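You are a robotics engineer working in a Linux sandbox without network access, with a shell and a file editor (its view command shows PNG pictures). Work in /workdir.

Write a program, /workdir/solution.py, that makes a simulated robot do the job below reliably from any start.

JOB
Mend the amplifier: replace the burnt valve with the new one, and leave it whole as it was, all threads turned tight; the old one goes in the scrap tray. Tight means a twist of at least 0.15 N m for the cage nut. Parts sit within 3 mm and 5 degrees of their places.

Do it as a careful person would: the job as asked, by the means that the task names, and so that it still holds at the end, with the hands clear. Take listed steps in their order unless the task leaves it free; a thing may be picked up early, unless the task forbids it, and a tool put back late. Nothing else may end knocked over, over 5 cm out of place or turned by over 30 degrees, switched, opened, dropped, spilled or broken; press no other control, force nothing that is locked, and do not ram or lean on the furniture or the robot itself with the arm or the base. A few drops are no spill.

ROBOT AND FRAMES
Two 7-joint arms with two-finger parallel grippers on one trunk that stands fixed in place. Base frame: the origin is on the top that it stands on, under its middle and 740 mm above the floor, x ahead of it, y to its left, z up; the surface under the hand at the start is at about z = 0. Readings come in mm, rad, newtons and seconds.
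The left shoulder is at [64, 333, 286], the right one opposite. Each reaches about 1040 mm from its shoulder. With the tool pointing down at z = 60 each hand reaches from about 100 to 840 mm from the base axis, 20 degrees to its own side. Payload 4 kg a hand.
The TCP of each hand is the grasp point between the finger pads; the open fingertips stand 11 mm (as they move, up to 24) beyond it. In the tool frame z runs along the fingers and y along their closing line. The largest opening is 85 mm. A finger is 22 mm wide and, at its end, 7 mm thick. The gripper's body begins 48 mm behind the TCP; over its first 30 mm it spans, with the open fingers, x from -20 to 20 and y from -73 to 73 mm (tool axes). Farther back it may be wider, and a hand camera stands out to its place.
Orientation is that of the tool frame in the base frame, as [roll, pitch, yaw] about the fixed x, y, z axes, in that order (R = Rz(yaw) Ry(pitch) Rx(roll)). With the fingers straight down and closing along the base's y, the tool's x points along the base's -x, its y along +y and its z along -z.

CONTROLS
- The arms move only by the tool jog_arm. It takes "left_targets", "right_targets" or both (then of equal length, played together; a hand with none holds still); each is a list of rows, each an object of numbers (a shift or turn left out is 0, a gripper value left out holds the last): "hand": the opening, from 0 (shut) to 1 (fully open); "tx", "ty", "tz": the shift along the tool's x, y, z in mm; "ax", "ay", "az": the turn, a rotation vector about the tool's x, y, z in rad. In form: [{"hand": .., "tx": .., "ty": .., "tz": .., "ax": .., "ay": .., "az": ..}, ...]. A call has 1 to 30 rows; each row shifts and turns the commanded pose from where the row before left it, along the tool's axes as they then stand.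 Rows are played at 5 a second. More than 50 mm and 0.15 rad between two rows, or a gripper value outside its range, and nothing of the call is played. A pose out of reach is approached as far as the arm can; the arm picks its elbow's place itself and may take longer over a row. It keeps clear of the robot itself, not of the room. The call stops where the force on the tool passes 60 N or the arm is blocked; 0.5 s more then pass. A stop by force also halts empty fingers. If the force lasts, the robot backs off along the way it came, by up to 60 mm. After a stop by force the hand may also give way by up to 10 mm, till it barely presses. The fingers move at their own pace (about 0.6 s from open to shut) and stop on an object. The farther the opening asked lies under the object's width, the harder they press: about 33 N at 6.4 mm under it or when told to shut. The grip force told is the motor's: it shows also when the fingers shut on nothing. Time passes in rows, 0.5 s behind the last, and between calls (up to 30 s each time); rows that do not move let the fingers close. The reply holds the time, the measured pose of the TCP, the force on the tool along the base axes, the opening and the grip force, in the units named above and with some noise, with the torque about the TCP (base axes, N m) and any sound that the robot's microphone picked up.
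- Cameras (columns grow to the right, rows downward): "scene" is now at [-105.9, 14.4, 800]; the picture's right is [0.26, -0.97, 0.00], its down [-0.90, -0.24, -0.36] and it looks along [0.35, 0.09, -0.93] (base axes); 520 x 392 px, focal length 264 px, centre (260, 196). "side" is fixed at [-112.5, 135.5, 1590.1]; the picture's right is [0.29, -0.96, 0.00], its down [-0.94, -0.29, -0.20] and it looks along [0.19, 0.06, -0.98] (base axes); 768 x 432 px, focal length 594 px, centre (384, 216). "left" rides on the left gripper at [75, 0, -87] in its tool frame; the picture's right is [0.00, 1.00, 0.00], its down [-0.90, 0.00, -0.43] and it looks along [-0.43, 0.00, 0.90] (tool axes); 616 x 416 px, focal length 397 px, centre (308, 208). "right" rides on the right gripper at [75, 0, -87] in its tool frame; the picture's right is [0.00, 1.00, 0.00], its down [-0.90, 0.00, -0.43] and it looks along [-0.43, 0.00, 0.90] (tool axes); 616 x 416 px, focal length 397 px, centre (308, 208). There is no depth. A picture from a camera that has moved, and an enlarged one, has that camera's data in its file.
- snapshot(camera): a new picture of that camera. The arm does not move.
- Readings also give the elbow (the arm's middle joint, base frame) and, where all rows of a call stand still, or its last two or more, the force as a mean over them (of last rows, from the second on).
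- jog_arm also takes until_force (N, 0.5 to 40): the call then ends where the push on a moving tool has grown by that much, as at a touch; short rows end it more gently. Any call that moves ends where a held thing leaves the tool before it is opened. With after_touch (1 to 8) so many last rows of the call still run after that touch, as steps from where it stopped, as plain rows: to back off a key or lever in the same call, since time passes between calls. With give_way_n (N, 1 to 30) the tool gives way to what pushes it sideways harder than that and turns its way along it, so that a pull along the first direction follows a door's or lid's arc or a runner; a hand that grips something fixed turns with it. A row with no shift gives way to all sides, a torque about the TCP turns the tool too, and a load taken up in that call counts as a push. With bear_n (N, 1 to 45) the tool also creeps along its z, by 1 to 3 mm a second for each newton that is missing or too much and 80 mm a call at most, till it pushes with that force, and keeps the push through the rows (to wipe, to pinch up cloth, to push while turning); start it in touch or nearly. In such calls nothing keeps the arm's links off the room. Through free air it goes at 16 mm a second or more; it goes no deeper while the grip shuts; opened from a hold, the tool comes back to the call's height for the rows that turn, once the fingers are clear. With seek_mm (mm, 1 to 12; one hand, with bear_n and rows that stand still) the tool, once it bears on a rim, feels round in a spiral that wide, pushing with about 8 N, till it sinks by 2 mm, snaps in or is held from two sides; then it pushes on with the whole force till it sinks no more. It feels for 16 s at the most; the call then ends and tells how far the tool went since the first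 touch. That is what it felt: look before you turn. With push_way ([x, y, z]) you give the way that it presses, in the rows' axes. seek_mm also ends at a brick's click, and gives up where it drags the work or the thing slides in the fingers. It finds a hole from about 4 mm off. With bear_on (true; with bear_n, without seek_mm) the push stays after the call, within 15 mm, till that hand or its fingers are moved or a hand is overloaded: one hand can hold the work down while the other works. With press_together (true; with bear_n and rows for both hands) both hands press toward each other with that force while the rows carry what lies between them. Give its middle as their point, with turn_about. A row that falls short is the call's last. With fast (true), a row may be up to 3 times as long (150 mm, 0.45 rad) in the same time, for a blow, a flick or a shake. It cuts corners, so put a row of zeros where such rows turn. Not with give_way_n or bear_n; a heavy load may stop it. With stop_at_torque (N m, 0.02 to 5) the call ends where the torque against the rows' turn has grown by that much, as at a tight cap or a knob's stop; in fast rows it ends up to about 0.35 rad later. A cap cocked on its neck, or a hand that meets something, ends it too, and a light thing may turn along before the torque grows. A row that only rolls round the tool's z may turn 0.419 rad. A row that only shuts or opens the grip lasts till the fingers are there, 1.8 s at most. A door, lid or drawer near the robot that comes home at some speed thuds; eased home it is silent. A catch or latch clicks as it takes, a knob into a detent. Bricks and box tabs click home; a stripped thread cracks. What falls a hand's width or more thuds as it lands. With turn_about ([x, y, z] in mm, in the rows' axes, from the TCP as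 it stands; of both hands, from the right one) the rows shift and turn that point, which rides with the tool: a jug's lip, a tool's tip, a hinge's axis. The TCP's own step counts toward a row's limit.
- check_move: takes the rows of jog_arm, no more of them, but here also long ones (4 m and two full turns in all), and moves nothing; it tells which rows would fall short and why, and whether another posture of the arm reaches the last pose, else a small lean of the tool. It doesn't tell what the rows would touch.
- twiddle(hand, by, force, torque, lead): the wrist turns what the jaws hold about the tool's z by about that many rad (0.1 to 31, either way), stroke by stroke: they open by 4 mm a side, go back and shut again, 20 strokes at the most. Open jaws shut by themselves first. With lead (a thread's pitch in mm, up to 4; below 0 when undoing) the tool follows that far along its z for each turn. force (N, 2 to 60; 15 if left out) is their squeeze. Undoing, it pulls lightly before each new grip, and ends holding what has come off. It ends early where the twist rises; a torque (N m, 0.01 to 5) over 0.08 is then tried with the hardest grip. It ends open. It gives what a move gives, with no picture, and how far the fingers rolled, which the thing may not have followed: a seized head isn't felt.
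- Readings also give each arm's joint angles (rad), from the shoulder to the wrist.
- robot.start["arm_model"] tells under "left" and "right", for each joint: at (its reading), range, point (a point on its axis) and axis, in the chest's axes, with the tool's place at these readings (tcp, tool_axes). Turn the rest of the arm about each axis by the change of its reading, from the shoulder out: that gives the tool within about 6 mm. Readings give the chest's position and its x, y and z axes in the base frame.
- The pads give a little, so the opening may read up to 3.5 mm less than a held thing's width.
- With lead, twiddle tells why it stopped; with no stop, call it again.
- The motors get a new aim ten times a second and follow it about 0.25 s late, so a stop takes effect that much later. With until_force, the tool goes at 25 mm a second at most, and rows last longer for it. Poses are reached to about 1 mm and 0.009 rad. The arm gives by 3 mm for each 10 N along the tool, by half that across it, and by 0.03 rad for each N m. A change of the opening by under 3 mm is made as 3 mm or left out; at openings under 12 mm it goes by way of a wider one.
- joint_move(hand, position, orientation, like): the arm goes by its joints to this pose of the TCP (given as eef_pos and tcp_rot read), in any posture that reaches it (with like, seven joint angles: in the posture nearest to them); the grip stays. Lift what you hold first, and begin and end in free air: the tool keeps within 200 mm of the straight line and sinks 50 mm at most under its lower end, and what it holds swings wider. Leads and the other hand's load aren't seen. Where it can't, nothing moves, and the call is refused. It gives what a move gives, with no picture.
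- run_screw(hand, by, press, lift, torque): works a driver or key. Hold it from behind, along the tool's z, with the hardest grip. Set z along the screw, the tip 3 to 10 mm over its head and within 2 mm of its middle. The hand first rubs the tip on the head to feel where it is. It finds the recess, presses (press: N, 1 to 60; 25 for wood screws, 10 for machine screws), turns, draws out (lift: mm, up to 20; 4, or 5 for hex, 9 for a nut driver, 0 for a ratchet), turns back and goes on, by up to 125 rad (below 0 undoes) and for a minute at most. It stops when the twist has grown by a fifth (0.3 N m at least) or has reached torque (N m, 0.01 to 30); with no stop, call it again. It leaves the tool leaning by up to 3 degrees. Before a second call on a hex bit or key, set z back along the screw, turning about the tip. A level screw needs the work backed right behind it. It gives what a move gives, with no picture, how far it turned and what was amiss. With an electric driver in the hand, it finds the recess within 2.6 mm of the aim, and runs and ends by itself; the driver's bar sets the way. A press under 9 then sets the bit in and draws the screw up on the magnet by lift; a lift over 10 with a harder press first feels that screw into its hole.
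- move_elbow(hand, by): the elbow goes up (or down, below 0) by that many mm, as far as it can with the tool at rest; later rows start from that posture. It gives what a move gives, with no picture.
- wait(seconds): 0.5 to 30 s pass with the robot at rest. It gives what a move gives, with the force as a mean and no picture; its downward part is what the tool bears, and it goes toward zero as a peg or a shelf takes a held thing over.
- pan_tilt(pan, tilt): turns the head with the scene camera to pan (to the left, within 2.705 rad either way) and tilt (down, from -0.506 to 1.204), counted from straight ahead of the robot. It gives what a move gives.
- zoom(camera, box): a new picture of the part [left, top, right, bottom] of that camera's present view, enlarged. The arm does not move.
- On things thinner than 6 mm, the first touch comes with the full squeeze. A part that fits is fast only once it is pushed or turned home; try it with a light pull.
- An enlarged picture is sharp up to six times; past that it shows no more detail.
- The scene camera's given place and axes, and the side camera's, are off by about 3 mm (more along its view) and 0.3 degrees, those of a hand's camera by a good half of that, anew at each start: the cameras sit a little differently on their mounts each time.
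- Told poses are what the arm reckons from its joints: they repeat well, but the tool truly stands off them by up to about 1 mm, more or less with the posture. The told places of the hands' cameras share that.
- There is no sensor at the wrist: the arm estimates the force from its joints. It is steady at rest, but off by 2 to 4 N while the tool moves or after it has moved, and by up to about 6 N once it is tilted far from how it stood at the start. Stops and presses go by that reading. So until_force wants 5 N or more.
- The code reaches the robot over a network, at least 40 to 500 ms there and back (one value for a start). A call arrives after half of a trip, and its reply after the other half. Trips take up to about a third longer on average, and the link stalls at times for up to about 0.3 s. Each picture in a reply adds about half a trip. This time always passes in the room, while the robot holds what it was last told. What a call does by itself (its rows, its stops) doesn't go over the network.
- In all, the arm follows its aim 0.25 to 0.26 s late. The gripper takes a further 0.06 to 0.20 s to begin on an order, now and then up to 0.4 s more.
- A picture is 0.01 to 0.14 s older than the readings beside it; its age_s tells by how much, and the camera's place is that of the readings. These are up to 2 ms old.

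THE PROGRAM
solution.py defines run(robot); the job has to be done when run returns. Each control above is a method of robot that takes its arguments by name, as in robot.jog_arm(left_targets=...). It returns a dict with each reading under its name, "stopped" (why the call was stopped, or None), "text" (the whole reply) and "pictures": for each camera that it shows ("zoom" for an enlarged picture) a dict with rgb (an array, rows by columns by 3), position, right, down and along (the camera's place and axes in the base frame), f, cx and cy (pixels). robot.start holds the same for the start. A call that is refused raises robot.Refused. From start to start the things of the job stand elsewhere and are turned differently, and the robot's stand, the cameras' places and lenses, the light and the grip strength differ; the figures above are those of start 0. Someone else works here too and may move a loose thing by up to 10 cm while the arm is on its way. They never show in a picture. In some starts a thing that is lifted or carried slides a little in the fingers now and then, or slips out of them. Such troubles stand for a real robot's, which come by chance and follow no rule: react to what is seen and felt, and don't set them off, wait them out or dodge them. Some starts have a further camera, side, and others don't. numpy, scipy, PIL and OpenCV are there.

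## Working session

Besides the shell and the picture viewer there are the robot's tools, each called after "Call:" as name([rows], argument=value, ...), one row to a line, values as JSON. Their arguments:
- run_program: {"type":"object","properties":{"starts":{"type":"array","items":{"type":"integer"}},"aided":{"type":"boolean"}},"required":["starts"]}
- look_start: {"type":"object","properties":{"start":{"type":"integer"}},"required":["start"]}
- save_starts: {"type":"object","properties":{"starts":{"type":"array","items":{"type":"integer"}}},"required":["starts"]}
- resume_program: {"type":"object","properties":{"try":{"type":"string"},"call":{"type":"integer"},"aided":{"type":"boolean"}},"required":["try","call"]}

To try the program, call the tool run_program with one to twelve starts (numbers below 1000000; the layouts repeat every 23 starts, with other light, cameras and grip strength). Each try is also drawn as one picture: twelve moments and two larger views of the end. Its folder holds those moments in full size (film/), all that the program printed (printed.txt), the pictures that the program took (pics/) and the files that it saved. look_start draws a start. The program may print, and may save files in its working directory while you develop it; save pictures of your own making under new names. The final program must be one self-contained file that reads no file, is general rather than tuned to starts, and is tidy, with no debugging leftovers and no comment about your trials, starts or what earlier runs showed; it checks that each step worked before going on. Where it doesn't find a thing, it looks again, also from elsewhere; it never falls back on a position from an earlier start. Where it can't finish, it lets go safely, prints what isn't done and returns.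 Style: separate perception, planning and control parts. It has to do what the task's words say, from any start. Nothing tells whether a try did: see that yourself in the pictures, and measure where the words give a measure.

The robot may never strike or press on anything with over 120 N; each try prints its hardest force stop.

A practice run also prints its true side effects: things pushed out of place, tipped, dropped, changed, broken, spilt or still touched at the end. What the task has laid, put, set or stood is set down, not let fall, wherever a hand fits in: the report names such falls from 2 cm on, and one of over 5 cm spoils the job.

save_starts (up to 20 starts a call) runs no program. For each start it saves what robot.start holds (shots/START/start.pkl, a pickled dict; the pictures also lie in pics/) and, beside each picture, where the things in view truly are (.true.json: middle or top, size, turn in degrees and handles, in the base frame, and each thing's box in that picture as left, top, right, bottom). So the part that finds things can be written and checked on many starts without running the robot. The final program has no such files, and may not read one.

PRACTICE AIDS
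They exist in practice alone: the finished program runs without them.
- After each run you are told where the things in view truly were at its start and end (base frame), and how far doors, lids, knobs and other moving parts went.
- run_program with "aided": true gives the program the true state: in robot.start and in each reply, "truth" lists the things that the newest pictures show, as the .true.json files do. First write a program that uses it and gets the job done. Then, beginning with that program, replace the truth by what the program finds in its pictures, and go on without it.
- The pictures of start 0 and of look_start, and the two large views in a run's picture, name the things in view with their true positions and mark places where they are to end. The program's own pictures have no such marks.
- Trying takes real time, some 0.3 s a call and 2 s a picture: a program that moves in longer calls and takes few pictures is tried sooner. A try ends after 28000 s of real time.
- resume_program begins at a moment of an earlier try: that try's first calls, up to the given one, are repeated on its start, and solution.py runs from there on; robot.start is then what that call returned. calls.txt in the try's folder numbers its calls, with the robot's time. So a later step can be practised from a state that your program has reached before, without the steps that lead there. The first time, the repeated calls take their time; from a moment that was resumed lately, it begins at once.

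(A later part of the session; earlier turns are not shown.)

```bash
cd /workdir/dev; sed -n 1,420p src/b_perception.py
```

```text
# ======================================================================================================
# Perception
# ======================================================================================================

# Support is the share of a shape's edge samples that the picture confirms, and merit their number less the rest's.
Fit = namedtuple("Fit", "pose support merit")

TABLE_GREEN = np.array([112, 142, 105])
MAP_PITCH = 5.0
MAP_POINTS = np.stack(np.meshgrid(np.arange(-50, 700, MAP_PITCH), np.arange(-600, 450, MAP_PITCH),
                                  indexing="ij"), -1)


class View:
    """A picture with its camera; `mount` corrects the told place and axes of the camera."""

    def __init__(self, picture, mount=np.zeros(6)):
        axes = np.array([picture[key] for key in ("right", "down", "along")], float)
        self.picture = picture
        self.eye = np.asarray(picture["position"], float) + mount[:3] @ axes
        self.axes = Rotation.from_rotvec(mount[3:]).as_matrix() @ axes
        self.focal = picture["f"]
        self.centre = np.array([picture["cx"], picture["cy"]]) - 0.5
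        self.size = np.array(picture["rgb"].shape[1::-1])

    @cached_property
    def image(self):
        """The picture, smoothed, with its exposure and colour cast evened out by the table's green."""
        image = cv2.GaussianBlur(self.picture["rgb"].astype(np.float32), (0, 0), 0.7)
        table = image[is_table(image)]
        return image * np.float32(TABLE_GREEN / np.percentile(table, 70, axis=0)) if len(table) > 5000 else image

    @cached_property
    def edge_field(self):
        """Per pixel, the edge's doubled direction as a complex number whose size saturates at one."""
        smooth = cv2.GaussianBlur(self.image, (0, 0), 1.0)
        slope = (cv2.Sobel(smooth, cv2.CV_32F, 1, 0) + 1j * cv2.Sobel(smooth, cv2.CV_32F, 0, 1)) / 8
        return np.pad((slope ** 2).sum(-1) / ((np.abs(slope) ** 2).sum(-1) + 36), 1)

    def project(self, points):
        local = (points - self.eye) @ self.axes.T
        return self.centre + self.focal * local[..., :2] / np.maximum(local[..., 2:], 1.0)

    def shows(self, pixels):
        return ((pixels >= 2) & (pixels <= self.size - 3)).all(-1)

    def sample(self, pixels):
        places = np.float32(pixels).reshape(-1, pixels.shape[-2], 2)
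        return cv2.remap(self.image, places, None, cv2.INTER_LINEAR).reshape(*pixels.shape[:-1], 3)

    def colours(self, xy, z):
        """The colours seen at these points of a level plane."""
        return self.sample(self.project(np.insert(np.asarray(xy, float), 2, z, axis=-1)))

    def meets(self, pixel, z):
        """The point at height z that is seen at a pixel."""
        ray = np.append((pixel - self.centre) / self.focal, 1) @ self.axes
        return self.eye + ray * (z - self.eye[2]) / ray[2]

    def mm_per_pixel(self, pose):
        return float((pose[:3] - self.eye) @ self.axes[2]) / self.focal


def grid(radius, step):
    """Level shifts that fill a disc."""
    ticks = step * np.arange(-np.ceil(radius / step), np.ceil(radius / step) + 1)
    shifts = np.stack([*np.meshgrid(ticks, ticks), np.zeros((len(ticks), len(ticks)))], -1).reshape(-1, 3)
    return shifts[np.linalg.norm(shifts, axis=1) <= radius + step / 2]


def visible_edges(view, shape, pose):
    return np.vstack(shape((view.eye - pose[:3]) @ orientation(pose)))


def trace(view, edges, pose, shifts=np.zeros(3)):
    """Where the edge samples fall in the picture, and their normals there."""
    turn = orientation(pose).T
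    points = edges[:, :3] @ turn + pose[:3] + shifts
    pixels = view.project(points)
    along = view.project(points + edges[:, 3:] @ turn) - pixels
    along /= np.linalg.norm(along, axis=-1, keepdims=True) + 1e-9
    return pixels, along[..., ::-1] * [1, -1]


def edge_scores(view, shape, pose, shifts):
    pixels, normals = trace(view, visible_edges(view, shape, pose), pose, shifts[:, None])
    cells = np.clip(np.rint(pixels) + 1, 0, view.size + 1).astype(int)
    facing = (normals[..., 0] - 1j * normals[..., 1]) ** 2
    return (view.edge_field[cells[..., 1], cells[..., 0]] * facing).real.mean(1)


def candidates(view, shape, guess, shifts, turns=(0,), count=1, spacing=12):
    """The best few distinct poses among the shifts and turns of a guess."""
    scores = np.array([edge_scores(view, shape, guess + turn * np.eye(len(guess))[3], shifts) for turn in turns])
    for _ in range(count):
        turn, shift = np.unravel_index(scores.argmax(), scores.shape)
        if scores[turn, shift] > -1:
            yield guess + np.pad([*shifts[shift], turns[turn]], (0, len(guess) - 4))
        scores[:, np.linalg.norm(shifts - shifts[shift], axis=1) < spacing] = -1


def edge_offsets(view, pixels, normals, reach):
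    """For each sample, the way along its normal to the likeliest edge (NaN where there is none)."""
    ticks = np.arange(-reach - 1, reach + 1.1, 0.5)
    across = pixels[:, None] + ticks[:, None] * normals[:, None]
    beside = normals[:, None, ::-1] * [1, -1]
    profile = sum(view.sample(across + side * beside) for side in (-1, 0, 1)) / 3
    slope = np.linalg.norm(profile[:, 2:] - profile[:, :-2], axis=-1)
    before, middle, after = slope[:, :-2], slope[:, 1:-1], slope[:, 2:]
    peaks = (middle >= before) & (middle > after) & (middle > 6)
    merit = peaks * np.sqrt(middle) * np.exp(-(ticks[2:-2] / reach) ** 2)
    best = np.arange(len(pixels)), merit.argmax(1)
    bend = np.minimum(before[best] - 2 * middle[best] + after[best], -1e-6)
    offsets = ticks[2:-2][best[1]] + 0.25 * (before[best] - after[best]) / bend
    return np.where((merit[best] > 0) & view.shows(pixels), offsets, np.nan)


def refine(view, shape, start, spread):
    """Fit a shape to the picture's edges; `spread` tells how far each number of the pose may stray."""
    pose = np.array(start, float)
    stiffness = 1 / np.maximum(spread, 1e-3) ** 2
    for reach in (4, 3, 2, 2):
        edges = visible_edges(view, shape, pose)
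        pixels, normals = trace(view, edges, pose)
        offsets = edge_offsets(view, pixels, normals, reach)
        seen = np.isfinite(offsets)
        slopes = np.stack([10 * ((trace(view, edges, pose + nudge)[0] - pixels) * normals).sum(1)
                           for nudge in 0.1 * np.eye(len(pose))], 1)[seen]
        misses = offsets[seen]
        for _ in range(5):
            weighted = slopes.T / (1 + (3 * misses / reach) ** 2)
            change = np.linalg.solve(weighted @ slopes + np.diag(stiffness),
                                     weighted @ offsets[seen] + stiffness * (start - pose))
            misses = offsets[seen] - slopes @ change
        pose += change
    shown, confirmed = max(view.shows(pixels).sum(), 0.7 * len(pixels)), np.sum(np.abs(misses) < 1.2)
    return Fit(pose, confirmed / shown, 2 * confirmed - shown)


def locate(view, shape, guess, radius, swing=0.0, thorough=False):
    """The best fit within `radius` and `swing` of a guess."""
    step = max(2 * view.mm_per_pixel(guess) * (1.5 if swing > 30 and radius > 30 else 1), 0.5)
    extent = np.linalg.norm(visible_edges(view, shape, guess)[:, :2], axis=1).max()
    turn_step = np.degrees(1.5 * step / extent)
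    turns = turn_step * np.arange(-np.ceil(swing / turn_step), np.ceil(swing / turn_step) + 1)
    count, spacing = (4, 3) if thorough else (1 + int(radius // 30), 12)
    fits = [refine(view, shape, pose, [3, 3, 0, max(3, turn_step) if swing else 0])
            for pose in candidates(view, shape, guess, grid(radius, step), turns, count, spacing)]
    return max(fits, key=lambda fit: fit.support)


def locate_height(view, shape, guess, below, above):
    """The fit of a shape whose place is known but for its height."""
    shifts = np.arange(-below, above + 0.1, 0.5)[:, None] * [0, 0, 1]
    return refine(view, shape, next(candidates(view, shape, guess, shifts)), [0.1, 0.1, 3, 0.2])


def metal_bars(view, length):
    """Poses at which a level bar of about this length would look like a bright oblong patch in the picture."""
    bright = cv2.morphologyEx(np.uint8(is_metal(view.image)), cv2.MORPH_OPEN, np.ones((3, 3)))
    for outline in cv2.findContours(bright, cv2.RETR_EXTERNAL, cv2.CHAIN_APPROX_SIMPLE)[0]:
        middle, sides, angle = cv2.minAreaRect(outline)
        if max(sides) < 2 * min(sides) or not off_fingers(view, np.array(middle)):
            continue
        half = max(sides) / 2 * heading(angle + 90 * (sides[1] > sides[0]))
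        for z in np.arange(15, view.eye[2] - 100, 15):
            first, second = (view.meets(np.add(middle, way), z) for way in (half, -half))
            if 0.8 < apart(first, second) / length < 1.15:
                yield np.append((first + second) / 2, bearing(first - second))


def recognise_tumbled(view, kind):
    """The best fit of a long part at any lean, and that lean. Its pose is as if it hung upright by its handle."""
    shape, length, leans = TUMBLES[kind]
    shifts = grid(14, 2.5)
    guesses = [next(candidates(view, shape, np.append(bar, lean), shifts, (-3, 0, 3)), None)
               for bar in metal_bars(view, length) for lean in leans]
    guesses = sorted((guess for guess in guesses if guess is not None),
                     key=lambda guess: -edge_scores(view, shape, guess, np.zeros((1, 3)))[0])[:30]
    for _ in range(5):
        fits = [refine(view, shape, guess, [8, 8, 15, 6, 12, 12]) for guess in guesses]
        guesses = [fit.pose for fit in sorted(fits, key=lambda fit: -fit.merit)[:8]]
    best = max(fits, key=lambda fit: fit.merit, default=Fit(np.zeros(6), 0, -np.inf))
    return best._replace(pose=best.pose[:4] - [0, 0, kind.middle, 0]), tuple(best.pose[4:])


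def recognise(view, kind, guess, radius):
    """The best fit of a part that may have fallen over, and its lean."""
    if not kind.round:
        upright = locate(view, kind.shape, guess * [1, 1, 0, 1], radius, 90)
        return (upright, 0) if upright.support > 0.8 else max(
            (upright, 0), recognise_tumbled(view, kind), key=lambda option: option[0].support)
    options = []
    for lean, shape in POSTURES[kind].items():
        foot = guess[2] if kind is not VALVE else 0 if lean else IN_STAND
        yaws, swing = ((0, 90, 180, 270), 45) if lean == 90 else ((0,), 0)
        options += [(locate(view, shape, np.array([*guess[:2], foot, yaw]), radius, swing, True), lean)
                    for yaw in yaws]
    return max(options, key=lambda option: option[0].merit)


def off_fingers(view, pixels):
    """Whether pixels of the hand camera lie clear of the open fingers."""
    across, down = ((pixels - view.centre) / view.focal).T
    return (np.abs(across) < 0.28) | (down < 0.08)


def small_things(view, width):
    """The hand camera's pixels, off its border and the fingers, at which a thing this wide stands out."""
    size = width / view.mm_per_pixel(view.meets(view.centre, 0))
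    image = np.uint8(np.minimum(view.image, 255))
    contrast = cv2.GaussianBlur(view.image - cv2.medianBlur(image, 1 + 2 * int(1.5 * size)), (0, 0), size / 4)
    contrast = np.linalg.norm(contrast, axis=-1)
    pixels = np.argwhere((contrast == ndimage.maximum_filter(contrast, int(size))) & (contrast > 15))[:, ::-1]
    return pixels[view.shows(pixels - 0.7 * size) & view.shows(pixels + 0.7 * size) & off_fingers(view, pixels)]


def likeliest(view, kind, places, radius):
    """Those few of the places at which a picture most nearly shows a part, corrected by its fit."""
    def openness(place):
        around = view.colours(place[:2] + (radius + 12) * heading(np.arange(0, 360, 15)), place[2])
        return np.mean(is_table(around) | is_orange(around))

    def shines(place):
        colours = view.colours(place[:2] + grid(radius, 1.5)[:, :2], place[2] + 12)
        return np.mean((colours.mean(-1) > 100) & ~is_table(colours) & ~is_orange(colours)) > 0.04

    rated = []
    places = [place for place in places if shines(place) and (place[2] or openness(place) > 0.15)]
    for place in sorted(places, key=openness, reverse=True)[:20]:
        fit = recognise(view, kind, place, radius)[0]
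        if fit.support > 0.5:
            rated.append((fit.support + 0.3 * openness(place), np.array([*fit.pose[:2], *place[2:]])))
    return [place for _, place in sorted(rated, key=lambda entry: -entry[0])[:4]]


def hues(colours):
    """Logarithms of red over green and of green over blue."""
    logs = np.log(colours + 10)
    return logs[..., 0] - logs[..., 1], logs[..., 1] - logs[..., 2]


def is_table(colours):
    red, yellow = hues(colours)
    return (red < -0.02) & (yellow - red > 0.2)


def is_orange(colours):
    red, yellow = hues(colours)
    return (red > 0.2) & (yellow > 0.4) & (red + yellow > 0.9) & (colours[..., 0] > 110)


def is_wood(colours):
    red, yellow = hues(colours)
    return (red > 0.05) & (red < 0.4) & (red + yellow > 0.33) & (yellow < 0.65) & (colours.mean(-1) > 90)


def is_metal(colours):
    red, yellow = hues(colours)
    return (colours.mean(-1) > 82) & (np.abs(red + 0.03) < 0.1) & (np.abs(yellow - red - 0.18) < 0.1)


def is_dark(colours):
    return (colours[..., 1] < 75) & ~is_table(colours) & ~is_orange(colours)


def free_table(view):
    """Map of the bare table top."""
    return ndimage.binary_opening(is_table(view.colours(MAP_POINTS, 0)), iterations=2)


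def find_by_colour(view, kind, has_colour, z, swing):
    """Look all over the table for a big thing that shows this colour at height z."""
    free = free_table(view)
    if not free.any():
        return None
    corners = cv2.convexHull(np.argwhere(free)[:, ::-1].astype(np.int32))
    table = cv2.fillConvexPoly(np.zeros(free.shape, np.uint8), corners, 1) > 0
    matches = has_colour(view.colours(MAP_POINTS, z)) & table & (MAP_POINTS[..., 0] > -20)
    share = ndimage.uniform_filter(matches.astype(float), int(kind.size[1] / MAP_PITCH))
    fits = []
    while len(fits) < 4 and share.max() > 0.25:
        centre = MAP_POINTS[np.unravel_index(share.argmax(), share.shape)]
        fits.append(locate(view, kind.shape, np.array([*centre, 0, 90]), 0.35 * kind.size[0], swing))
        share[np.linalg.norm(MAP_POINTS - centre, axis=-1) < kind.size[1]] = 0
    best = max(fits, key=lambda fit: fit.support, default=None)
    return best.pose if best and best.support >= 0.7 else None


def find_burnt_side(view, amplifier):
    """The offset of the burnt valve's socket. Its top is an even milky white; a sound one's mirrors."""
    evenness = {}
    for side in (-SOCKET, SOCKET):
        centre = shifted(amplifier, side, z=VALVE.home + 75.5)[:3]
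        spots = view.project(centre) + grid(11, 1)[:, :2] / view.mm_per_pixel(centre)
        brightness = np.log(view.sample(spots).mean(-1) + 10)
        evenness[side] = np.percentile(brightness, 15) - brightness.std()
    burnt, sound = sorted(evenness, key=evenness.get, reverse=True)
    return burnt if evenness[burnt] - evenness[sound] > 0.1 else None


def tray_floor(view, tray):
    """The colours on the tray's floor."""
    spots = np.stack(np.meshgrid(np.arange(-64, 65, 4), np.arange(-44, 45, 4)), -1).reshape(-1, 2)
    return view.colours(tray[:2] + spots @ about_z(tray[3])[:2, :2].T, 15)


def calibrate(sightings, places):
    """The hand camera's mount and the nuts' places, from sightings (picture, nut's index, pixel)."""
    def misfit(guess):
        mount, nuts = guess[:6], np.column_stack([guess[7:].reshape(-1, 2), np.full(len(places), guess[6])])
        misses = [View(picture, mount).project(nuts[index] + [0, 0, NUT.home + 15]) - pixel
                  for picture, index, pixel in sightings]
        return np.concatenate([np.ravel(misses) / 0.4, guess[:7] / scale[:7]])

    scale = np.concatenate([[1.7, 1.7, 3.5, 0.003, 0.003, 0.003, 0.5], np.ones(2 * len(places))])
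    best = least_squares(misfit, np.append(np.zeros(7), places), x_scale=scale, loss="soft_l1", f_scale=2).x
    return best[:6], best[7:].reshape(-1, 2)
```

```bash
cd /workdir/dev; cat src/c_planning.py src/d_arm.py
```

```text
# ======================================================================================================
# Planning
# ======================================================================================================

RIGHT_SHOULDER = np.array([64.0, -333.0, 286.0])
LEFT_SHOULDER = np.array([64.0, 333.0, 286.0])
WRIST = 310.0               # from the TCP back to the wrist joint
CAMERA = np.array([75.0, 0.0, -87.0])   # in the tool's frame
FULL_OPENING = 85.0
FINGERTIP = 24.0            # how far the nearly shut fingers reach beyond the TCP
CRUISE = 250.0              # at this height the fingertips pass over everything
SHELF_X, SHELF_Z = 340.0, 315.0     # farther out than this, the TCP stays that low: a shelf hangs there
STROKE = 3.2                # rad that the hand turns a nut with one grip
LEAST_TILT, GREATEST_TILT = -45, 65     # beyond these, the hand would touch the table
ROOMY = 12.0                # with less clearance than this, the hand feels its way
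ASKEW_WIDTH = 21.0          # about how wide a nut or cap is that is held at any odd angle

Box = namedtuple("Box", "pose size")

# A way to pick a thing up. Set down with the hand at `tilt_after`, the thing has the lean `lean_after`.
Grasp = namedtuple("Grasp", "yaw tilt width opening gap tilt_after lean_after merit")

SURROUNDINGS = [Box(np.zeros(4), (110, 110, 800)),                              # the trunk
                Box(RIGHT_SHOULDER[[0, 1, 2, 2]] * [1, 1, 0, 0], (85, 85, 340)),   # the right arm's foot
                Box(np.array([725.0, 0, 0, 0]), (200, 2000, 800))]              # the wall


def attitude(yaw, tilt=0.0, roll=0.0):
    """Tool axes: fingers down, the camera toward `yaw`, the fingers then tipped that way by `tilt`."""
    cos, sin = heading(tilt)
    return about_z(yaw) @ [[cos, 0, sin], [0, -1, 0], [sin, 0, -cos]] @ about_z(roll)


def within_reach(tcp, angles):
    wrist = tcp - WRIST * attitude(*angles)[:, 2]
    return 249 < np.linalg.norm(wrist - RIGHT_SHOULDER) < 700


def greatest_yaw(place):
    """How far the camera may swing round a place before it nears the left shoulder."""
    return bearing(LEFT_SHOULDER[:2] - place[:2]) - 42 if apart(LEFT_SHOULDER, place) < 210 else 175.0


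def stroke_range(place):
    return greatest_yaw(place) - np.degrees(STROKE), greatest_yaw(place)


def home_pose(amplifier, kind, offset):
    return shifted(amplifier, offset, z=kind.home)


def working_yaw(kind, home, tilt=0.0):
    """The hand's yaw at a part's place in the amplifier. A tilted hand turns its camera off the studs."""
    if tilt:
        return home[3] - 35
    return min(home[3], greatest_yaw(home)) if kind in (NUT, CAP) else home[3]


def amplifier_boxes(amplifier, closed):
    """The deck, the transformers, the studs, and the cage or what stands under it."""
    inside = [(226, 68, 176), (69, 9, 200)] if closed else [(152, 34, 165)]
    return ([Box(shifted(amplifier, y=-43), (260, 184, 55)), Box(shifted(amplifier, y=-97), (228, 66, 122))]
            + [Box(shifted(amplifier, offset), (6, 6, 191)) for offset in (-STUD, STUD)]
            + [Box(amplifier, size) for size in inside])


def boxes_of(thing):
    length, width, height = thing.kind.size
    if thing.kind is TRAY:
        return ([Box(shifted(thing.pose, x=side * (length / 2 - 2)), (4, width, height)) for side in (-1, 1)]
                + [Box(shifted(thing.pose, y=side * (width / 2 - 2)), (length, 4, height)) for side in (-1, 1)])
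    return [Box(thing.pose, thing.kind.size)]


def top_of(box):
    return box.pose[2] + box.size[2]


def distance_to(box, points):
    """From points to a box that stands on the table."""
    local = (points - [*box.pose[:2], 0]) @ about_z(box.pose[3])
    limits = [box.size[0] / 2, box.size[1] / 2, top_of(box)]
    return np.linalg.norm(np.maximum(np.abs(local) - limits, 0), axis=-1)


def level_gap(box, places, kind):
    """The level gap between a box and a part at these places, its length lying along y."""
    length, width, _ = kind.size
    spine = [np.insert(places + [0, y], 2, 0, axis=-1) for y in np.linspace(-0.5, 0.5, 7) * (length - width)]
    return distance_to(box, np.array(spine)).min(0) - width / 2


def resting_places(view, pixel, boxes):
    """Where a small thing seen at a pixel may lie: on the table, or on top of a broad box."""
    places = []
    for z in {0} | {top_of(box) for box in boxes if min(box.size[:2]) > 40 and top_of(box) < view.eye[2] - 80}:
        place = view.meets(pixel, z + 10) * [1, 1, 0]
        below = max([0] + [top_of(box) for box in boxes if distance_to(box, place) == 0])
        if below == z:
            places.append(np.array([*place[:2], z, 0]))
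    return places


def clearance(tcp, angles, opening, boxes):
    """The least gap between the hand, taken as a set of balls, and the boxes."""
    half = opening / 2
    finger = [(x, half + y, z, radius) for x in (-6, 6) for y, z, radius in ((3, 19, 5), (6, 7, 7), (6, -10, 8))]
    linkage = [(0, half + 12, -30, 14), (0, half / 2 + 36, -50, 14), (0, 59, -72, 14), (0, 20, -60, 20),
               (0, 22, -88, 21), (18, 18, -116, 14), (-18, 18, -116, 14), (62, 34, -156, 19)]
    body = [(-42, 0, -97, 17), (-42, 0, -112, 17), (81, 0, -100, 21), (58, 0, -115, 12), (62, 0, -156, 19)]
    wrist = [(0, 0, -z, 38 if z < 250 else 50) for z in np.arange(135, WRIST + 1, 25)]
    balls = np.vstack([np.multiply(finger + linkage, [1, side, 1, 1]) for side in (-1, 1)] + [body, wrist])
    centres = tcp + balls[:, :3] @ attitude(*angles).T
    return min((distance_to(box, centres) - balls[:, 3]).min() for box in boxes)


def grasp_point(thing, yaw, tilt):
    """The TCP's place. On a low thing, the fingertips' lower corner stays just off the ground."""
    if not thing.lean and (not tilt or thing.kind is VALVE):
        return thing.pose[:3] + [0, 0, thing.kind.grip]
    sine = heading(tilt)[1]
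    tip = thing.pose[:3] + [*6 * sine * heading(yaw), 1.5 + 11 * abs(sine)]
    return tip - FINGERTIP * attitude(yaw, tilt)[:, 2]


def grasp_opening(thing, tcp, angles, width, boxes):
    """The usual opening if there is room for it, else a narrow one; and the hand's clearance with it."""
    for opening in [thing.kind.opening] * (not thing.lean) + [width + 10]:
        gap = clearance(tcp, angles, opening, boxes)
        if gap > ROOMY:
            break
    return opening, gap


def in_sight(thing, tcp, angles, boxes):
    sight = np.linspace(thing.pose[:3] + [0, 0, 20], tcp + attitude(*angles) @ CAMERA, 16)
    return all(distance_to(box, sight).min() > 0 for box in boxes)


def grasp_choices(thing):
    """Yaws and tilts of the hand, each with the thing's lean away from that yaw (None if held askew)."""
    kind, yaw = thing.kind, thing.pose[3]
    tilts = (0, 12, 30, 45, 60, -12, -30, LEAST_TILT)
    if not kind.round:
        return [(nearest_angle(yaw, 90), 0, 0)]
    if kind is VALVE and thing.lean:
        return [(yaw, 0, -90), (yaw + 180, 0, 90), (yaw + 180, GREATEST_TILT, 90)]
    if kind is VALVE:
        return [(yaw, tilt, 0) for yaw in range(0, 166, 15) for tilt in (0, -6, -12, -18, -24)]
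    if thing.lean == 90:
        return [(yaw + turn, tilt, {0: -90, 180: 90}.get(turn)) for turn in range(0, 360, 30) for tilt in tilts]
    return [(yaw, tilt, thing.lean * (1 if tilt > 0 else -1)) for yaw in range(0, 360, 15) for tilt in tilts]


def turning(kind, tilt, lean):
    """The hand's tilt at which a thing gripped in this way is most nearly upright, and its lean then."""
    greatest = 0 if kind is VALVE else GREATEST_TILT
    options = [(0, 90)] if lean is None else [(tilt - lean + after, abs(after)) for after in (0, 90, -90, 180, -180)]
    return next(option for option in options if LEAST_TILT <= option[0] <= greatest)


def grasps(thing, boxes, failed=()):
    """The ways to pick a loose thing up, the best first: clear of its neighbours, and setting it upright."""
    kind, found = thing.kind, []
    middle_yaw = bearing(thing.pose[:2] - RIGHT_SHOULDER[:2]) + 90
    for yaw, tilt, lean in grasp_choices(thing):
        yaw, width = nearest_angle(yaw, middle_yaw, 360), ASKEW_WIDTH if lean is None else kind.width
        tcp = grasp_point(thing, yaw, tilt)
        opening, gap = grasp_opening(thing, tcp, (yaw, tilt), width, boxes)
        if gap < -3 or abs(yaw - middle_yaw) > 165 or not within_reach(tcp, (yaw, tilt)):
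            continue
        tilt_after, lean_after = turning(kind, tilt, lean)
        merit = (min(gap, ROOMY) + 5 * min(gap - 4, 0) - 0.03 * abs(yaw - 90) - 0.1 * abs(tilt_after)
                 - 5 * bool(tilt) - lean_after / 5 - 3 * (lean is None) * abs(heading(2 * (yaw - thing.pose[3]))[1])
                 - 15 * sum(abs(yaw - other.yaw) < 25 and abs(tilt - other.tilt) < 15 for other in failed))
        found.append(Grasp(yaw, tilt, width, opening, gap, tilt_after, lean_after, merit))
    return sorted(found, key=lambda grasp: -grasp.merit)


def placings(thing, grasp, boxes):
    """Yaws at which the hand can set a thing down at its spot for a better grasp, each with the thing then."""
    lean = grasp.tilt_after - grasp.tilt
    rated = []
    for yaw in range(0, 181, 15):
        turn = nearest_angle(thing.pose[3] - grasp.yaw, 0, 360) if thing.lean == 90 else 180 * (lean < 0)
        after = replace(thing, pose=np.array([*thing.spot[:3], yaw + turn]), lean=grasp.lean_after)
        tcp, angles = grasp_point(after, yaw, grasp.tilt_after), (yaw, grasp.tilt_after)
        gap, sequels = clearance(tcp, angles, grasp.width + 12, boxes), grasps(after, boxes)
        if gap > 0 and sequels and within_reach(tcp, angles):
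            rated.append((min(gap, 20) + sequels[0].merit - 0.03 * abs(yaw - 90), yaw, after))
    return [entry[1:] for entry in sorted(rated, key=lambda entry: -entry[0])]


def parking_pose(kind, free, boxes):
    """A place on the bare table, handy for the right arm, with room for the part and for the hand."""
    wish = {CAGE: (485, -30), CLAMP: (400, -330)}.get(kind, (430, -220))
    length, width, height = kind.size
    room = MAP_PITCH * ndimage.distance_transform_edt(np.pad(free, 1))[1:-1, 1:-1]
    room = ndimage.minimum_filter1d(room, 1 + int((length - width) / MAP_PITCH), axis=1) - width / 2
    lack = np.maximum(55 - room, 0)
    for box in boxes:
        gap = level_gap(box, MAP_POINTS, kind)
        lack += np.maximum((90 if max(height, box.size[2]) > 60 else 42) - gap, 0)
        room = np.minimum(room, gap)
    reach = np.linalg.norm(MAP_POINTS - RIGHT_SHOULDER[:2], axis=-1)
    usable = (room > 18) & (reach > 270) & (reach < 600) & (MAP_POINTS[..., 0] <= 525)
    if not usable.any():
        raise Unfinished(f"there is no room on the table for the {kind.name}")
    cost = np.where(usable, np.linalg.norm(MAP_POINTS - wish, axis=-1) + 8 * lack, np.inf)
    return np.array([*MAP_POINTS[np.unravel_index(cost.argmin(), cost.shape)], 0, 90])


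def route(start, goal, height):
    """Positions from start to goal by way of a height, which is given up under the shelf."""
    def raised(point):
        return [*point[:2], height if point[0] <= SHELF_X else min(height, SHELF_Z)]

    points = [raised(start), raised(goal), list(goal)]
    outer = max(start, goal, key=lambda point: point[0])
    if height > SHELF_Z and outer[0] > SHELF_X:
        points.insert(1, [SHELF_X, outer[1], height])
    return points


def low_route(start, goal, kind, hang, boxes):
    """Positions from start to goal on which a part, its foot `hang` under the TCP, just clears the boxes."""
    places = np.linspace(start[:2], goal[:2], 2 + int(apart(start, goal) / 30))
    foot = np.full(len(places), 40.0)
    for box in (box for box in boxes if top_of(box) < CRUISE):
        under_part = level_gap(box, places, kind) < (30 if kind.round else 45)
        under_hand = distance_to(box, np.insert(places, 2, 0, axis=1)) < 130
        foot = np.max([foot, under_part * (top_of(box) + 14), under_hand * (top_of(box) - hang - 25)], axis=0)
    spacings = np.linalg.norm(places[:, None] - places, axis=-1)
    heights = hang + (foot - 1.5 * np.maximum(spacings - 31, 0)).max(1)
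    return np.column_stack([places, np.where(places[:, 0] > SHELF_X, np.minimum(heights, SHELF_Z), heights)])


def viewpoints(thing, boxes):
    """Poses close over a thing in which the open hand is clear and its camera sees the thing, the best first.

    A lying part is looked at along its axis, which shows its ends.
    """
    along = nearest_angle(thing.pose[3], 90)
    yaws = [along] if not thing.kind.round else [along, along + 180] * (thing.lean == 90) + [90, 20, 160, 250]
    rated = []
    for rank, yaw in enumerate(yaws):
        for rise in range(90, int(SHELF_Z - thing.pose[2] - thing.kind.grip), 40):
            tcp = thing.pose[:3] + [0, 0, thing.kind.grip + rise]
            if (within_reach(tcp, [yaw]) and clearance(tcp, [yaw], FULL_OPENING, boxes) > ROOMY
                    and in_sight(thing, tcp, [yaw], boxes)):
                rated.append((rise + 25 * rank, np.append(tcp, yaw)))
                break
    return [pose for _, pose in sorted(rated, key=lambda entry: entry[0])]


def search_stations(place):
    """Poses of the hand from which to look for a thing, the nearest to its last known place first."""
    x, y = np.clip(place[:2], [150, -400], [500, 230])
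    x = max(x, 280) if y < -200 else x
    stations = [(280, -380), (470, -330), (190, -150), (470, -110), (190, 50), (450, 110), (200, 250)]
    return ([[x, y + 25, 290, 90], [min(x + 25, 480), y, 290, 20]]
            + [[*station, 300, 90] for station in sorted(stations, key=lambda station: apart(station, place))]
            + [[x, y, 290, min(170, greatest_yaw(np.array([x, y])))]])


def tray_path(spot, yaw):
    """Waypoints that bring a held valve over a spot in the tray, and nearly lay it down there."""
    stages = ((70, 240, 25, 0), (45, 200, 55, 15), (18, 95, 55, 15), (18, 42, 55, 15))
    return np.array([[*(spot - back * heading(yaw)), z, yaw, tilt, roll] for back, z, tilt, roll in stages])


def tray_paths(tray, boxes):
    """The ways in which the hand can lay the valve in the tray, the best first."""
    rated = []
    for yaw in range(100, 226, 5):
        for along in (0, -12, 12, -24, 24):
            path = tray_path(shifted(tray, along)[:2], yaw)
            tcp, angles = path[-1, :3] + [0, 0, 8], path[-1, 3:]
            gap = clearance(tcp, angles, VALVE.opening, boxes)
            if within_reach(tcp, angles) and gap > -5 and abs(along) + 45 * abs(heading(yaw - tray[3])[0]) < 56:
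                rated.append((min(gap, 25) - 0.1 * abs(yaw - 160) - 0.15 * abs(along), path))
    return [path for _, path in sorted(rated, key=lambda entry: -entry[0])]


def probing_offsets(pitch):
    """Where to try for a hole: twice at its reckoned place, then on two rings round that."""
    rings = [pitch * heading(np.arange(0, 360, 60)), 2 * pitch * heading(np.arange(0, 360, 30))]
    return np.vstack([np.zeros((2, 2))] + rings)


# ======================================================================================================
# Control: the arm
# ======================================================================================================

GIVE = 0.3      # mm per N along the tool
RESTS = {"left": ([220, 560, 430], 220, [0.7, -0.43, 1.06, 1.56, 0.38, 1.79, 2.84]),    # place, yaw and posture
         "right": ([300, -150, 330], 90, [0.66, 0.0, 0.0, 1.8, 0.0, 1.4, 0.9])}


class Arm:
    """One arm. A waypoint is (x, y, z), then optionally yaw, tilt and roll as in `attitude`.

    The robot's rows are steps from the commanded pose, so that pose is tracked here as the aim.
    """

    def __init__(self, robot, side):
        self.robot, self.side, self.reply = robot, side, robot.start
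        self.sounds = []
        self.held_width = None
        self.angles = np.array([50.0, 0.0, 0.0])
        self.reset_aim()

    def reading(self, name):
        return np.array(self.reply[f"{self.side}_{name}"], float)

    @property
    def position(self):
        return self.reading("eef_pos")

    @property
    def axes(self):
        return Rotation.from_euler("xyz", self.reading("tcp_rot")).as_matrix()

    @property
    def yaw(self):
        return nearest_angle(bearing(self.axes[:, 0]), self.angles[0], 360)

    @property
    def push(self):
        """The upward force on the tool."""
        return self.reading("ft_force")[2]

    @property
    def width(self):
        return float(self.reading("gripper_width"))

    def reset_aim(self):
        self.aim, self.aim_axes = self.position, self.axes
        if not self.angles[2]:
            self.angles[0] = self.yaw

    def call(self, control, **arguments):
        self.reply = getattr(self.robot, control)(**arguments)
        self.sounds += [line for line in self.reply["text"].splitlines() if line.startswith("heard")]
        return self.reply["stopped"]

    def heard(self, sound):
        return any(sound in line for line in self.sounds)

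    def jog(self, rows, **options):
        """Play rows. Returns whether the touch or twist asked for in the options ended them."""
        stopped = self.call("jog_arm", **{f"{self.side}_targets": rows}, **options)
        fell_short = "out of reach" in self.reply["text"]
        as_asked = bool(stopped) and "asked" in stopped
        if as_asked and "until_force" in options:
            self.aim[2] = self.position[2]
        elif stopped or fell_short:
            self.reset_aim()
        if stopped and not as_asked:
            self.call("wait", seconds=0.6)
        if self.held_width and self.width < self.held_width / 2:
            self.held_width = None
            raise Dropped
        if fell_short or (stopped and not as_asked):
            raise Unfinished(f"the {self.side} arm did not get through: {stopped or 'out of reach'}")
        return as_asked

    def rows(self, waypoints, step, turn_step=8):
        """The rows along straight lines through the waypoints, and the aim and angles where they end."""
        rows, aim, aim_axes, angles = [], self.aim, self.aim_axes, self.angles
        for waypoint in waypoints:
            start, run = aim, waypoint[:3] - aim
            swing = np.append(waypoint[3:], angles[len(waypoint) - 3:]) - angles
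            leftover = Rotation.from_matrix(attitude(*angles).T @ aim_axes).as_rotvec()
            turning = np.abs(swing).sum() + np.degrees(np.linalg.norm(leftover))
            count = int(max(1, np.ceil(np.linalg.norm(run) / step), np.ceil(turning / turn_step)))
            for share in np.arange(1, count + 1) / count:
                axes = attitude(*(angles + share * swing)) @ Rotation.from_rotvec((1 - share) * leftover).as_matrix()
                shift = np.round(aim_axes.T @ (start + share * run - aim), 1)
                turn = np.round(Rotation.from_matrix(aim_axes.T @ axes).as_rotvec(), 3)
                rows.append(dict(zip(("tx", "ty", "tz", "ax", "ay", "az"), [*shift.tolist(), *turn.tolist()])))
                aim, aim_axes = aim + aim_axes @ shift, aim_axes @ Rotation.from_rotvec(turn).as_matrix()
            angles = angles + swing
        return rows, (aim, aim_axes, angles)

    def can_follow(self, waypoints):
        rows, _ = self.rows(waypoints, 150, 25)
        reply = self.robot.check_move(**{f"{self.side}_targets": rows[:30]})
        return not reply.get(f"{self.side} hand would fall short")

    def move(self, *waypoints, step=45.0, opening=None):
        """Go through the waypoints and come to rest."""
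        rows, end = self.rows(waypoints, step)
        if opening is not None:
            rows[0]["hand"] = opening / FULL_OPENING
        rows += [{"tz": 0.0}] * 2
        self.aim, self.aim_axes, self.angles = end
        for first in range(0, len(rows), 30):
            self.jog(rows[first:first + 30])

    def rise(self, by, step=45.0):
        self.move(self.aim + [0, 0, by], step=step)

    def feel(self, z, force=6.0, step=3.0):
        """Go up or down until the TCP is at height z or meets something. Returns whether it met something."""
        rows, end = self.rows([self.aim + [0, 0, z - self.position[2]]], step)
        self.aim, self.aim_axes, self.angles = end
        return any(self.jog(rows[first:first + 30], until_force=force) for first in range(0, len(rows), 30))

    def way_to(self, goal, angles, height=CRUISE):
        """Waypoints from free air to a goal, by way of a height at which nothing is in the way."""
        self.aim = self.position
        if apart(self.aim, goal) < 15 and abs(angles[0] - self.angles[0]) < 20:
            height = max(self.aim[2], goal[2])
        up, *across = route(self.aim, goal, max(height, goal[2]))
        angles = np.append(angles, np.zeros(3 - len(angles)))
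        return [up] + [[*point, *angles] for point in across]

    def travel(self, goal, angles, height=CRUISE, opening=None):
        self.move(*self.way_to(goal, angles, height), opening=opening)

    def settle(self, goal, yaw=None):
        """Go to a place close by, correcting by the readings."""
        for _ in range(3):
            miss, turn = goal - self.position, 0.0 if yaw is None else yaw - self.yaw
            if np.hypot(*miss[:2]) < 0.55 and abs(miss[2]) < 1 and abs(turn) < 0.2:
                return
            miss *= 1 if np.linalg.norm(miss) > 2 else 0.7
            self.move([*(self.aim + miss), self.angles[0] + turn], step=20)

    def grip(self, opening):
        if opening:
            self.held_width = None
        self.jog([{"hand": opening / FULL_OPENING}])

    def stroke(self, way, opening, sink=0.0, **options):
        """Roll the hand by one stroke, clockwise from above if `way` is 1, with the fingers at an opening."""
        sinks = np.diff(np.round(np.linspace(0, sink, 9), 1))
        rows = [{"az": way * STROKE / 8, "tz": float(part)} for part in sinks]
        self.aim = self.aim + sink * self.aim_axes[:, 2]
        self.aim_axes = self.aim_axes @ about_z(np.degrees(way * STROKE))
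        self.angles[0] -= np.degrees(way * STROKE) / 2
        twisted = self.jog([{"hand": opening / FULL_OPENING}] + rows, **options)
        self.angles[0] -= 0 if twisted else np.degrees(way * STROKE) / 2
        return twisted

    def tighten(self, torque):
        """Turn what is between the fingers a little further. Returns whether the torque was reached."""
        stopped = self.call("twiddle", hand=self.side, by=16, lead=1, torque=torque)
        self.reset_aim()
        return bool(stopped) and "torque asked" in stopped

    def unload(self):
        for _ in range(4):
            if self.push > 4:
                self.rise(0.9 * GIVE * self.push, step=2)

    def swing_to_rest(self):
        place, yaw, posture = RESTS[self.side]
        self.call("joint_move", hand=self.side, position=place, like=posture,
                  orientation=Rotation.from_matrix(attitude(yaw)).as_euler("xyz").tolist())
        self.reset_aim()

    def unwind(self):
        """If the upper arm has rolled far over, go to the rest and take up the plain posture there."""
        if abs(self.reading("joint angles")[2]) > 0.9:
            place, yaw, _ = RESTS[self.side]
            self.travel(place, [yaw], height=290)
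            self.call("move_elbow", hand=self.side, by=300)
            self.swing_to_rest()
```

```bash
cd /workdir/dev; sed -n 1,330p src/e_job.py
```

```text
# ======================================================================================================
# Control: the job
# ======================================================================================================

LOOKOUTS = (([300, -60, 430], -0.1), ([270, -300, 400], 0.15), ([290, 30, 430], -0.35))   # hand and head
NUT_TORQUE = 0.25
PRESS_LIMIT = 48.0


class Job:
    def __init__(self, robot):
        self.robot = robot
        self.arm = Arm(robot, "right")
        self.mount = np.zeros(6)
        self.amplifier = self.free = None
        self.cage, self.clamp = Thing(CAGE, offset=0), Thing(CLAMP, offset=0)
        self.parts = [Thing(NUT, offset=-STUD), Thing(NUT, offset=STUD), self.cage,
                      Thing(CAP, offset=-PIN), Thing(CAP, offset=PIN), self.clamp]
        self.tray, self.burnt_valve, self.new_valve = Thing(TRAY), Thing(VALVE), Thing(VALVE)
        self.loose = []         # things that are neither in the amplifier nor in the hand
        self.held = None
        self.lever = None       # from the TCP to the held thing's middle, in the tool's frame
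        self.twist = 0.0        # the held thing's yaw less the hand's
        self.slant = 0.0        # the hand's tilt at which the held thing is level

    def steps(self):
        return ([("find the amplifier, the new valve and the tray", self.prepare)]
                + [(f"take off a {part.kind.name}", self.take_off, part) for part in self.parts]
                + [("put the burnt valve in the scrap tray", self.scrap_burnt_valve),
                   ("plug in the new valve", self.put_in, self.new_valve)]
                + [(f"put back a {part.kind.name}", self.put_in, part) for part in self.parts[::-1]])

    def home(self, thing):
        return home_pose(self.amplifier, thing.kind, thing.offset)

    def boxes(self, but=None):
        closed = self.cage not in self.loose and self.cage is not self.held
        things = [box for thing in self.loose if thing is not but for box in boxes_of(thing)]
        return SURROUNDINGS + amplifier_boxes(self.amplifier, closed) + things

    def choose_spot(self, thing):
        """Choose a place on the table for a thing, other than those chosen so far."""
        taken = [Box(part.spot, part.kind.size) for part in {thing, *self.parts} if part.spot is not None]
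        thing.spot = parking_pose(thing.kind, self.free, self.boxes(but=thing) + taken)

    # ---- Looking ----

    def look(self):
        return View(self.robot.snapshot(camera="right")["pictures"]["right"], self.mount)

    def zoom(self, view, place):
        pixel, half = view.project(place[:3]), 80 / view.mm_per_pixel(place)
        corner = np.clip(pixel - half, 0, np.maximum(view.size - 2 * half, 0))
        box = np.minimum([corner, corner + 2 * half], view.size).astype(int).ravel().tolist()
        return View(self.robot.zoom(camera="right", box=box)["pictures"]["zoom"], self.mount)

    def look_from_head(self, lookout):
        place, pan = lookout
        self.arm.travel(place, [120], height=place[2])
        self.robot.pan_tilt(pan=pan, tilt=1.2)
        return View(self.robot.snapshot(camera="scene")["pictures"]["scene"])

    def look_over_amplifier(self):
        self.arm.travel(shifted(self.amplifier, 35, z=290)[:3], self.amplifier[3:], opening=FULL_OPENING)
        return self.look()

    def prepare(self):
        left = Arm(self.robot, "left")
        for arm in (left, self.arm):
            arm.move([min(arm.aim[0], 300), *arm.aim[1:]])
        left.swing_to_rest()
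        if not any(self.survey(self.look_from_head(lookout)) and self.measure_amplifier() for lookout in LOOKOUTS):
            raise Unfinished("the amplifier, the valve stand or the tray was not found")
        self.find(self.new_valve, radius=45)
        for part in sorted(self.parts, key=lambda part: -part.kind.size[0]):
            part.pose = self.home(part)
            self.choose_spot(part)

    def survey(self, view):
        amplifier = find_by_colour(view, AMPLIFIER, is_dark, 130, 180)
        tray = find_by_colour(view, TRAY, is_orange, 20, 90)
        stand = find_by_colour(view, STAND, is_wood, 22, 90)
        if amplifier is None or tray is None or stand is None:
            return False
        self.amplifier, self.free = amplifier, free_table(view)
        self.tray.pose, self.new_valve.pose = tray, stand + [0, 0, IN_STAND, 0]
        self.loose = [self.tray, Thing(STAND, stand), self.new_valve]
        return True

    def measure_amplifier(self):
        """Look at both nuts from several sides. That fixes the amplifier's pose and the camera's mount."""
        fit = locate(self.look_over_amplifier(), closed_cage_shape, self.amplifier, 25, 5)
        if fit.support < 0.3:
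            return False
        sightings, places = [], [home_pose(fit.pose, NUT, offset) for offset in (STUD, -STUD)]
        for index, place in enumerate(places):
            low, high = stroke_range(place)
            for z, yaw in ((265, working_yaw(NUT, place)), (245, high), (218, low)):
                self.arm.travel([*place[:2], z], [yaw], opening=FULL_OPENING if z > 230 else 55)
                view = self.look()
                nut = locate(view, nut_shape, place, 8)
                if nut.support < 0.45:
                    return False
                bore = refine(view, bore_shape, nut.pose, [3, 3, 0, 0]).pose
                sightings.append((view.picture, index, view.project(bore[:3] + [0, 0, 15])))
        self.mount, (first, second) = calibrate(sightings, [place[:2] for place in places])
        self.amplifier = np.array([*(first + second) / 2, 0, bearing(first - second)])
        return abs(apart(first, second) - 2 * STUD) < 1.5

    def amplifier_moved(self, view):
        """Check the amplifier's pose in a picture, and correct it if it is clearly another."""
        fit = locate(view, chassis_shape, self.amplifier, 8, 2)
        if fit.support < 0.38:
            fit = locate(view, chassis_shape, self.amplifier, 120, 25)
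        moved = fit.support > 0.5 and (apart(fit.pose, self.amplifier) > 2.5
                                       or abs(fit.pose[3] - self.amplifier[3]) > 1.2)
        if moved:
            self.amplifier = fit.pose
        return moved

    def hover(self, thing, foot):
        """Go over a part's home, as high as when its foot is held at `foot`. Returns the picture from there."""
        kind = thing.kind
        for _ in range(4):
            home = self.home(thing)
            if self.held:
                self.carry([*home[:2], foot], working_yaw(kind, home, self.slant))
            else:
                self.arm.travel([*home[:2], foot + kind.grip], [working_yaw(kind, home)], opening=kind.opening)
            view = self.look()
            if not self.amplifier_moved(view):
                return view
        raise Unfinished("the amplifier does not stay in place")

    def height_in_place(self, thing, view):
        """How far above its home a part is seen to be; None if it is not seen there."""
        kind = thing.kind
        fit = locate_height(view, kind.shape, self.home(thing), 3, kind.rim - kind.home + 1)
        return fit.pose[2] - kind.home if fit.support >= 0.7 * kind.support else None

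    def seen_in_place(self, thing, radius):
        """Correct a thing's pose by a new picture. Returns whether it is seen within a radius of it."""
        swing = 15 if thing.lean == 90 else 0 if thing.kind.round else 2 + radius / 3
        fit = locate(self.look(), thing.shape, thing.pose, radius, swing)
        seen = fit.support >= 0.85 * thing.kind.support
        if seen:
            thing.pose = fit.pose
        return seen

    def go_to_look(self, poses):
        """Take the open hand to each of the poses that it can reach, in turn."""
        for *place, yaw in poses:
            if self.arm.can_follow(self.arm.way_to(place, [yaw])):
                self.arm.travel(place, [yaw], opening=FULL_OPENING)
                yield True

    def is_credible(self, thing, fit):
        """Whether a fit is a good one, and not that of another part."""
        others = [part.pose if part in self.loose else self.home(part) for part in self.parts
                  if part is not thing and part.kind.round]
        return fit.support >= thing.kind.support and all(apart(fit.pose, other) > 12 for other in others)

    def identify(self, thing):
        """Look at a thing from close by, from several sides if need be, and take its pose and lean."""
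        boxes = self.boxes(but=thing)
        for _ in self.go_to_look(viewpoints(thing, boxes)[:3]):
            view, guesses = self.look(), []
            if thing.kind in (NUT, CAP):
                guesses = resting_places(view, view.project(thing.pose[:3] + [0, 0, 10]), boxes)
            fit, lean = max((recognise(view, thing.kind, guess, 20) for guess in guesses or [thing.pose]),
                            key=lambda option: option[0].merit)
            if self.is_credible(thing, fit):
                thing.pose, thing.lean = fit.pose, lean
                return True
        return False

    def sightings(self, thing):
        """The fits and leans with which a new picture seems to show a thing, the surest first."""
        kind, view, boxes = thing.kind, self.look(), self.boxes(but=thing)
        if kind.round:
            radius = kind.size[2] / 2 + 4
            places = [place for pixel in small_things(view, kind.size[0])
                      for place in resting_places(view, pixel, boxes) if self.is_credible(thing, Fit(place, 1, 0))]
            options = [recognise(self.zoom(view, place), kind, place, radius)
                       for place in likeliest(view, kind, places, radius)]
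        else:
            options = [recognise(view, kind, np.append(view.meets(view.centre, 0), 90), 150)]
        return sorted((option for option in options if self.is_credible(thing, option[0])),
                      key=lambda option: -option[0].support)[:2]

    def find(self, thing, radius=12):
        """Look for a loose thing where it was last, and then all over the table."""
        if thing.lean == 0 and any(self.go_to_look(viewpoints(thing, self.boxes(but=thing)))):
            if self.seen_in_place(thing, radius):
                return
        elif self.identify(thing) and (thing.lean != 90 or self.identify(thing)):
            return
        for _ in self.go_to_look(search_stations(thing.pose)):
            for fit, thing.lean in self.sightings(thing):
                thing.pose = fit.pose
                if self.identify(thing):
                    return
            self.arm.unwind()
        raise Unfinished(f"the {thing.kind.name} was not found")

    # ---- Holding ----

    def held_pose(self):
        foot = self.arm.position + self.arm.axes @ self.lever - self.held.middle
        return np.append(foot, self.arm.yaw + self.twist)

    def note_hold(self, pose):
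        self.lever = self.arm.axes.T @ (pose[:3] + self.held.middle - self.arm.position)
        self.twist = nearest_angle(pose[3] - self.arm.yaw, 0, 360 if self.held.lean else 180)

    def watch_hold(self, view):
        """See how far the held part has slid down in the fingers."""
        fit = locate_height(view, self.held.shape, self.held_pose(), 12, 4)
        if fit.support >= 0.8 * self.held.kind.support:
            self.note_hold(fit.pose)

    def tcp_height(self, foot):
        """The TCP's height at which the held part's foot is at this one."""
        return foot + self.arm.position[2] - self.held_pose()[2]

    def way_to_carry(self, foot, yaw):
        """Waypoints that bring the held part's foot to a place. It is kept low, so that it can't fall far."""
        arm, kind = self.arm, self.held.kind
        hang = self.held.middle - attitude(yaw, self.slant) @ self.lever
        if self.slant or arm.angles[1] or (not kind.round and abs(arm.yaw - 90) > 30):
            return arm.way_to(foot[:3] + hang, [yaw, self.slant], max(CRUISE, 212 + hang[2]))
        points = low_route(arm.position, foot[:3] + hang, kind, hang[2], self.boxes())
        return [*np.column_stack([points, np.linspace(arm.angles[0], yaw, len(points))]), foot[:3] + hang]

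    def carry(self, foot, yaw):
        self.arm.move(*self.way_to_carry(foot, yaw), step=40)

    def bring(self, pose):
        """Move the held part to a pose close by."""
        now = self.held_pose()
        turn = None if self.held.kind.round else self.arm.yaw + nearest_angle(pose[3] - now[3], 0)
        self.arm.settle(self.arm.position + pose[:3] - now[:3], turn)

    def take_hold(self, thing, width):
        """Shut the fingers. Returns whether the thing, of this width, is between them."""
        opening = self.arm.width
        self.arm.grip(0)
        if abs(self.arm.width - width) > (10 if width == ASKEW_WIDTH else 2.5):
            self.arm.grip(opening)
            return False
        self.held, self.arm.held_width, self.slant = thing, self.arm.width, self.arm.angles[1]
        self.note_hold(thing.pose)
        return True

    def let_go(self, opening):
        self.arm.unload()
        self.held = None
        self.arm.grip(opening)

    def descend_on(self, thing, yaw=None):
        """Lower the open hand round a thing. Returns whether it got there freely."""
        goal = grasp_point(thing, *self.arm.angles[:2])
        self.arm.settle(goal + [0, 0, 30], yaw)
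        if self.arm.feel(goal[2], force=8, step=5) and self.arm.feel(goal[2], force=8):
            return False
        self.arm.settle(goal, yaw)
        return True

    def reach_for(self, thing, failed):
        """Bring the open hand over a loose thing, for the best grasp that the arm can do. Returns that grasp."""
        for grasp in grasps(thing, self.boxes(but=thing), failed)[:60]:
            tcp = grasp_point(thing, grasp.yaw, grasp.tilt)
            hover = tcp + [0, 0, 35] if grasp.gap > ROOMY else [*tcp[:2], max(tcp[2] + 35, CRUISE)]
            way = self.arm.way_to(hover, [grasp.yaw, grasp.tilt])
            if self.arm.can_follow(way + [tcp]):
                self.arm.move(*way, opening=grasp.opening)
                if grasp.gap <= ROOMY:
                    self.arm.settle(hover)
                    self.arm.feel(tcp[2] + 35, force=10, step=10)
                return grasp
        raise Unreachable(f"the {thing.kind.name} lies where the hand cannot get at it")

    def under_hand(self, thing, radius):
        """Whether a thing is seen in its place, or cannot be seen there because something is in the way."""
        hidden = not in_sight(thing, self.arm.position, self.arm.angles, self.boxes(but=thing))
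        return self.seen_in_place(thing, radius) or hidden

    def grasp_loose(self, thing, grasp):
        """Take a thing that lies under the open hand, and lift it. Returns whether that worked."""
        arrived = self.arm.position[2] < grasp_point(thing, grasp.yaw, grasp.tilt)[2] + 45
        if arrived and self.under_hand(thing, 12):
            any_yaw = thing.kind.round and thing.lean != 90 or grasp.width == ASKEW_WIDTH
            yaw = None if any_yaw else nearest_angle(thing.pose[3], grasp.yaw)
            if self.descend_on(thing, yaw) and self.under_hand(thing, 3) and self.take_hold(thing, grasp.width):
                if self.under_hand(thing, 3) or thing.lean:
                    self.note_hold(thing.pose)
                    self.loose.remove(thing)
                    self.arm.rise(30, step=10)
                    return True
                self.let_go(grasp.opening)
        self.arm.rise(60, step=20)
        return False

    def pick_up(self, thing):
        """Get a loose thing upright into the hand. One that has fallen over is turned, set down and taken anew."""
        failed = []
        for _ in range(10):
            self.arm.unwind()
            self.find(thing)
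            grasp = self.reach_for(thing, failed)
            if not self.grasp_loose(thing, grasp):
                failed.append(grasp)
                thing.lean = thing.lean or None
                continue
            found = replace(thing)
            thing.lean, self.slant = grasp.lean_after, grasp.tilt_after
            if not thing.lean and (thing.kind is VALVE or not self.slant):
                return
            self.set_right(thing, found, grasp)
            failed.clear()
        raise Unfinished(f"the {thing.kind.name} could not be picked up")

    def set_right(self, thing, found, grasp):
        """Set the held thing down so that the next grasp is a better one."""
        for _ in range(3):
            options = [] if thing.spot is None else placings(replace(found, spot=thing.spot), grasp, self.boxes())
            for yaw, after in options:
                if self.arm.can_follow(self.way_to_carry(thing.spot, yaw)):
                    self.twist = after.pose[3] - yaw
                    self.set_down(thing, yaw)
```

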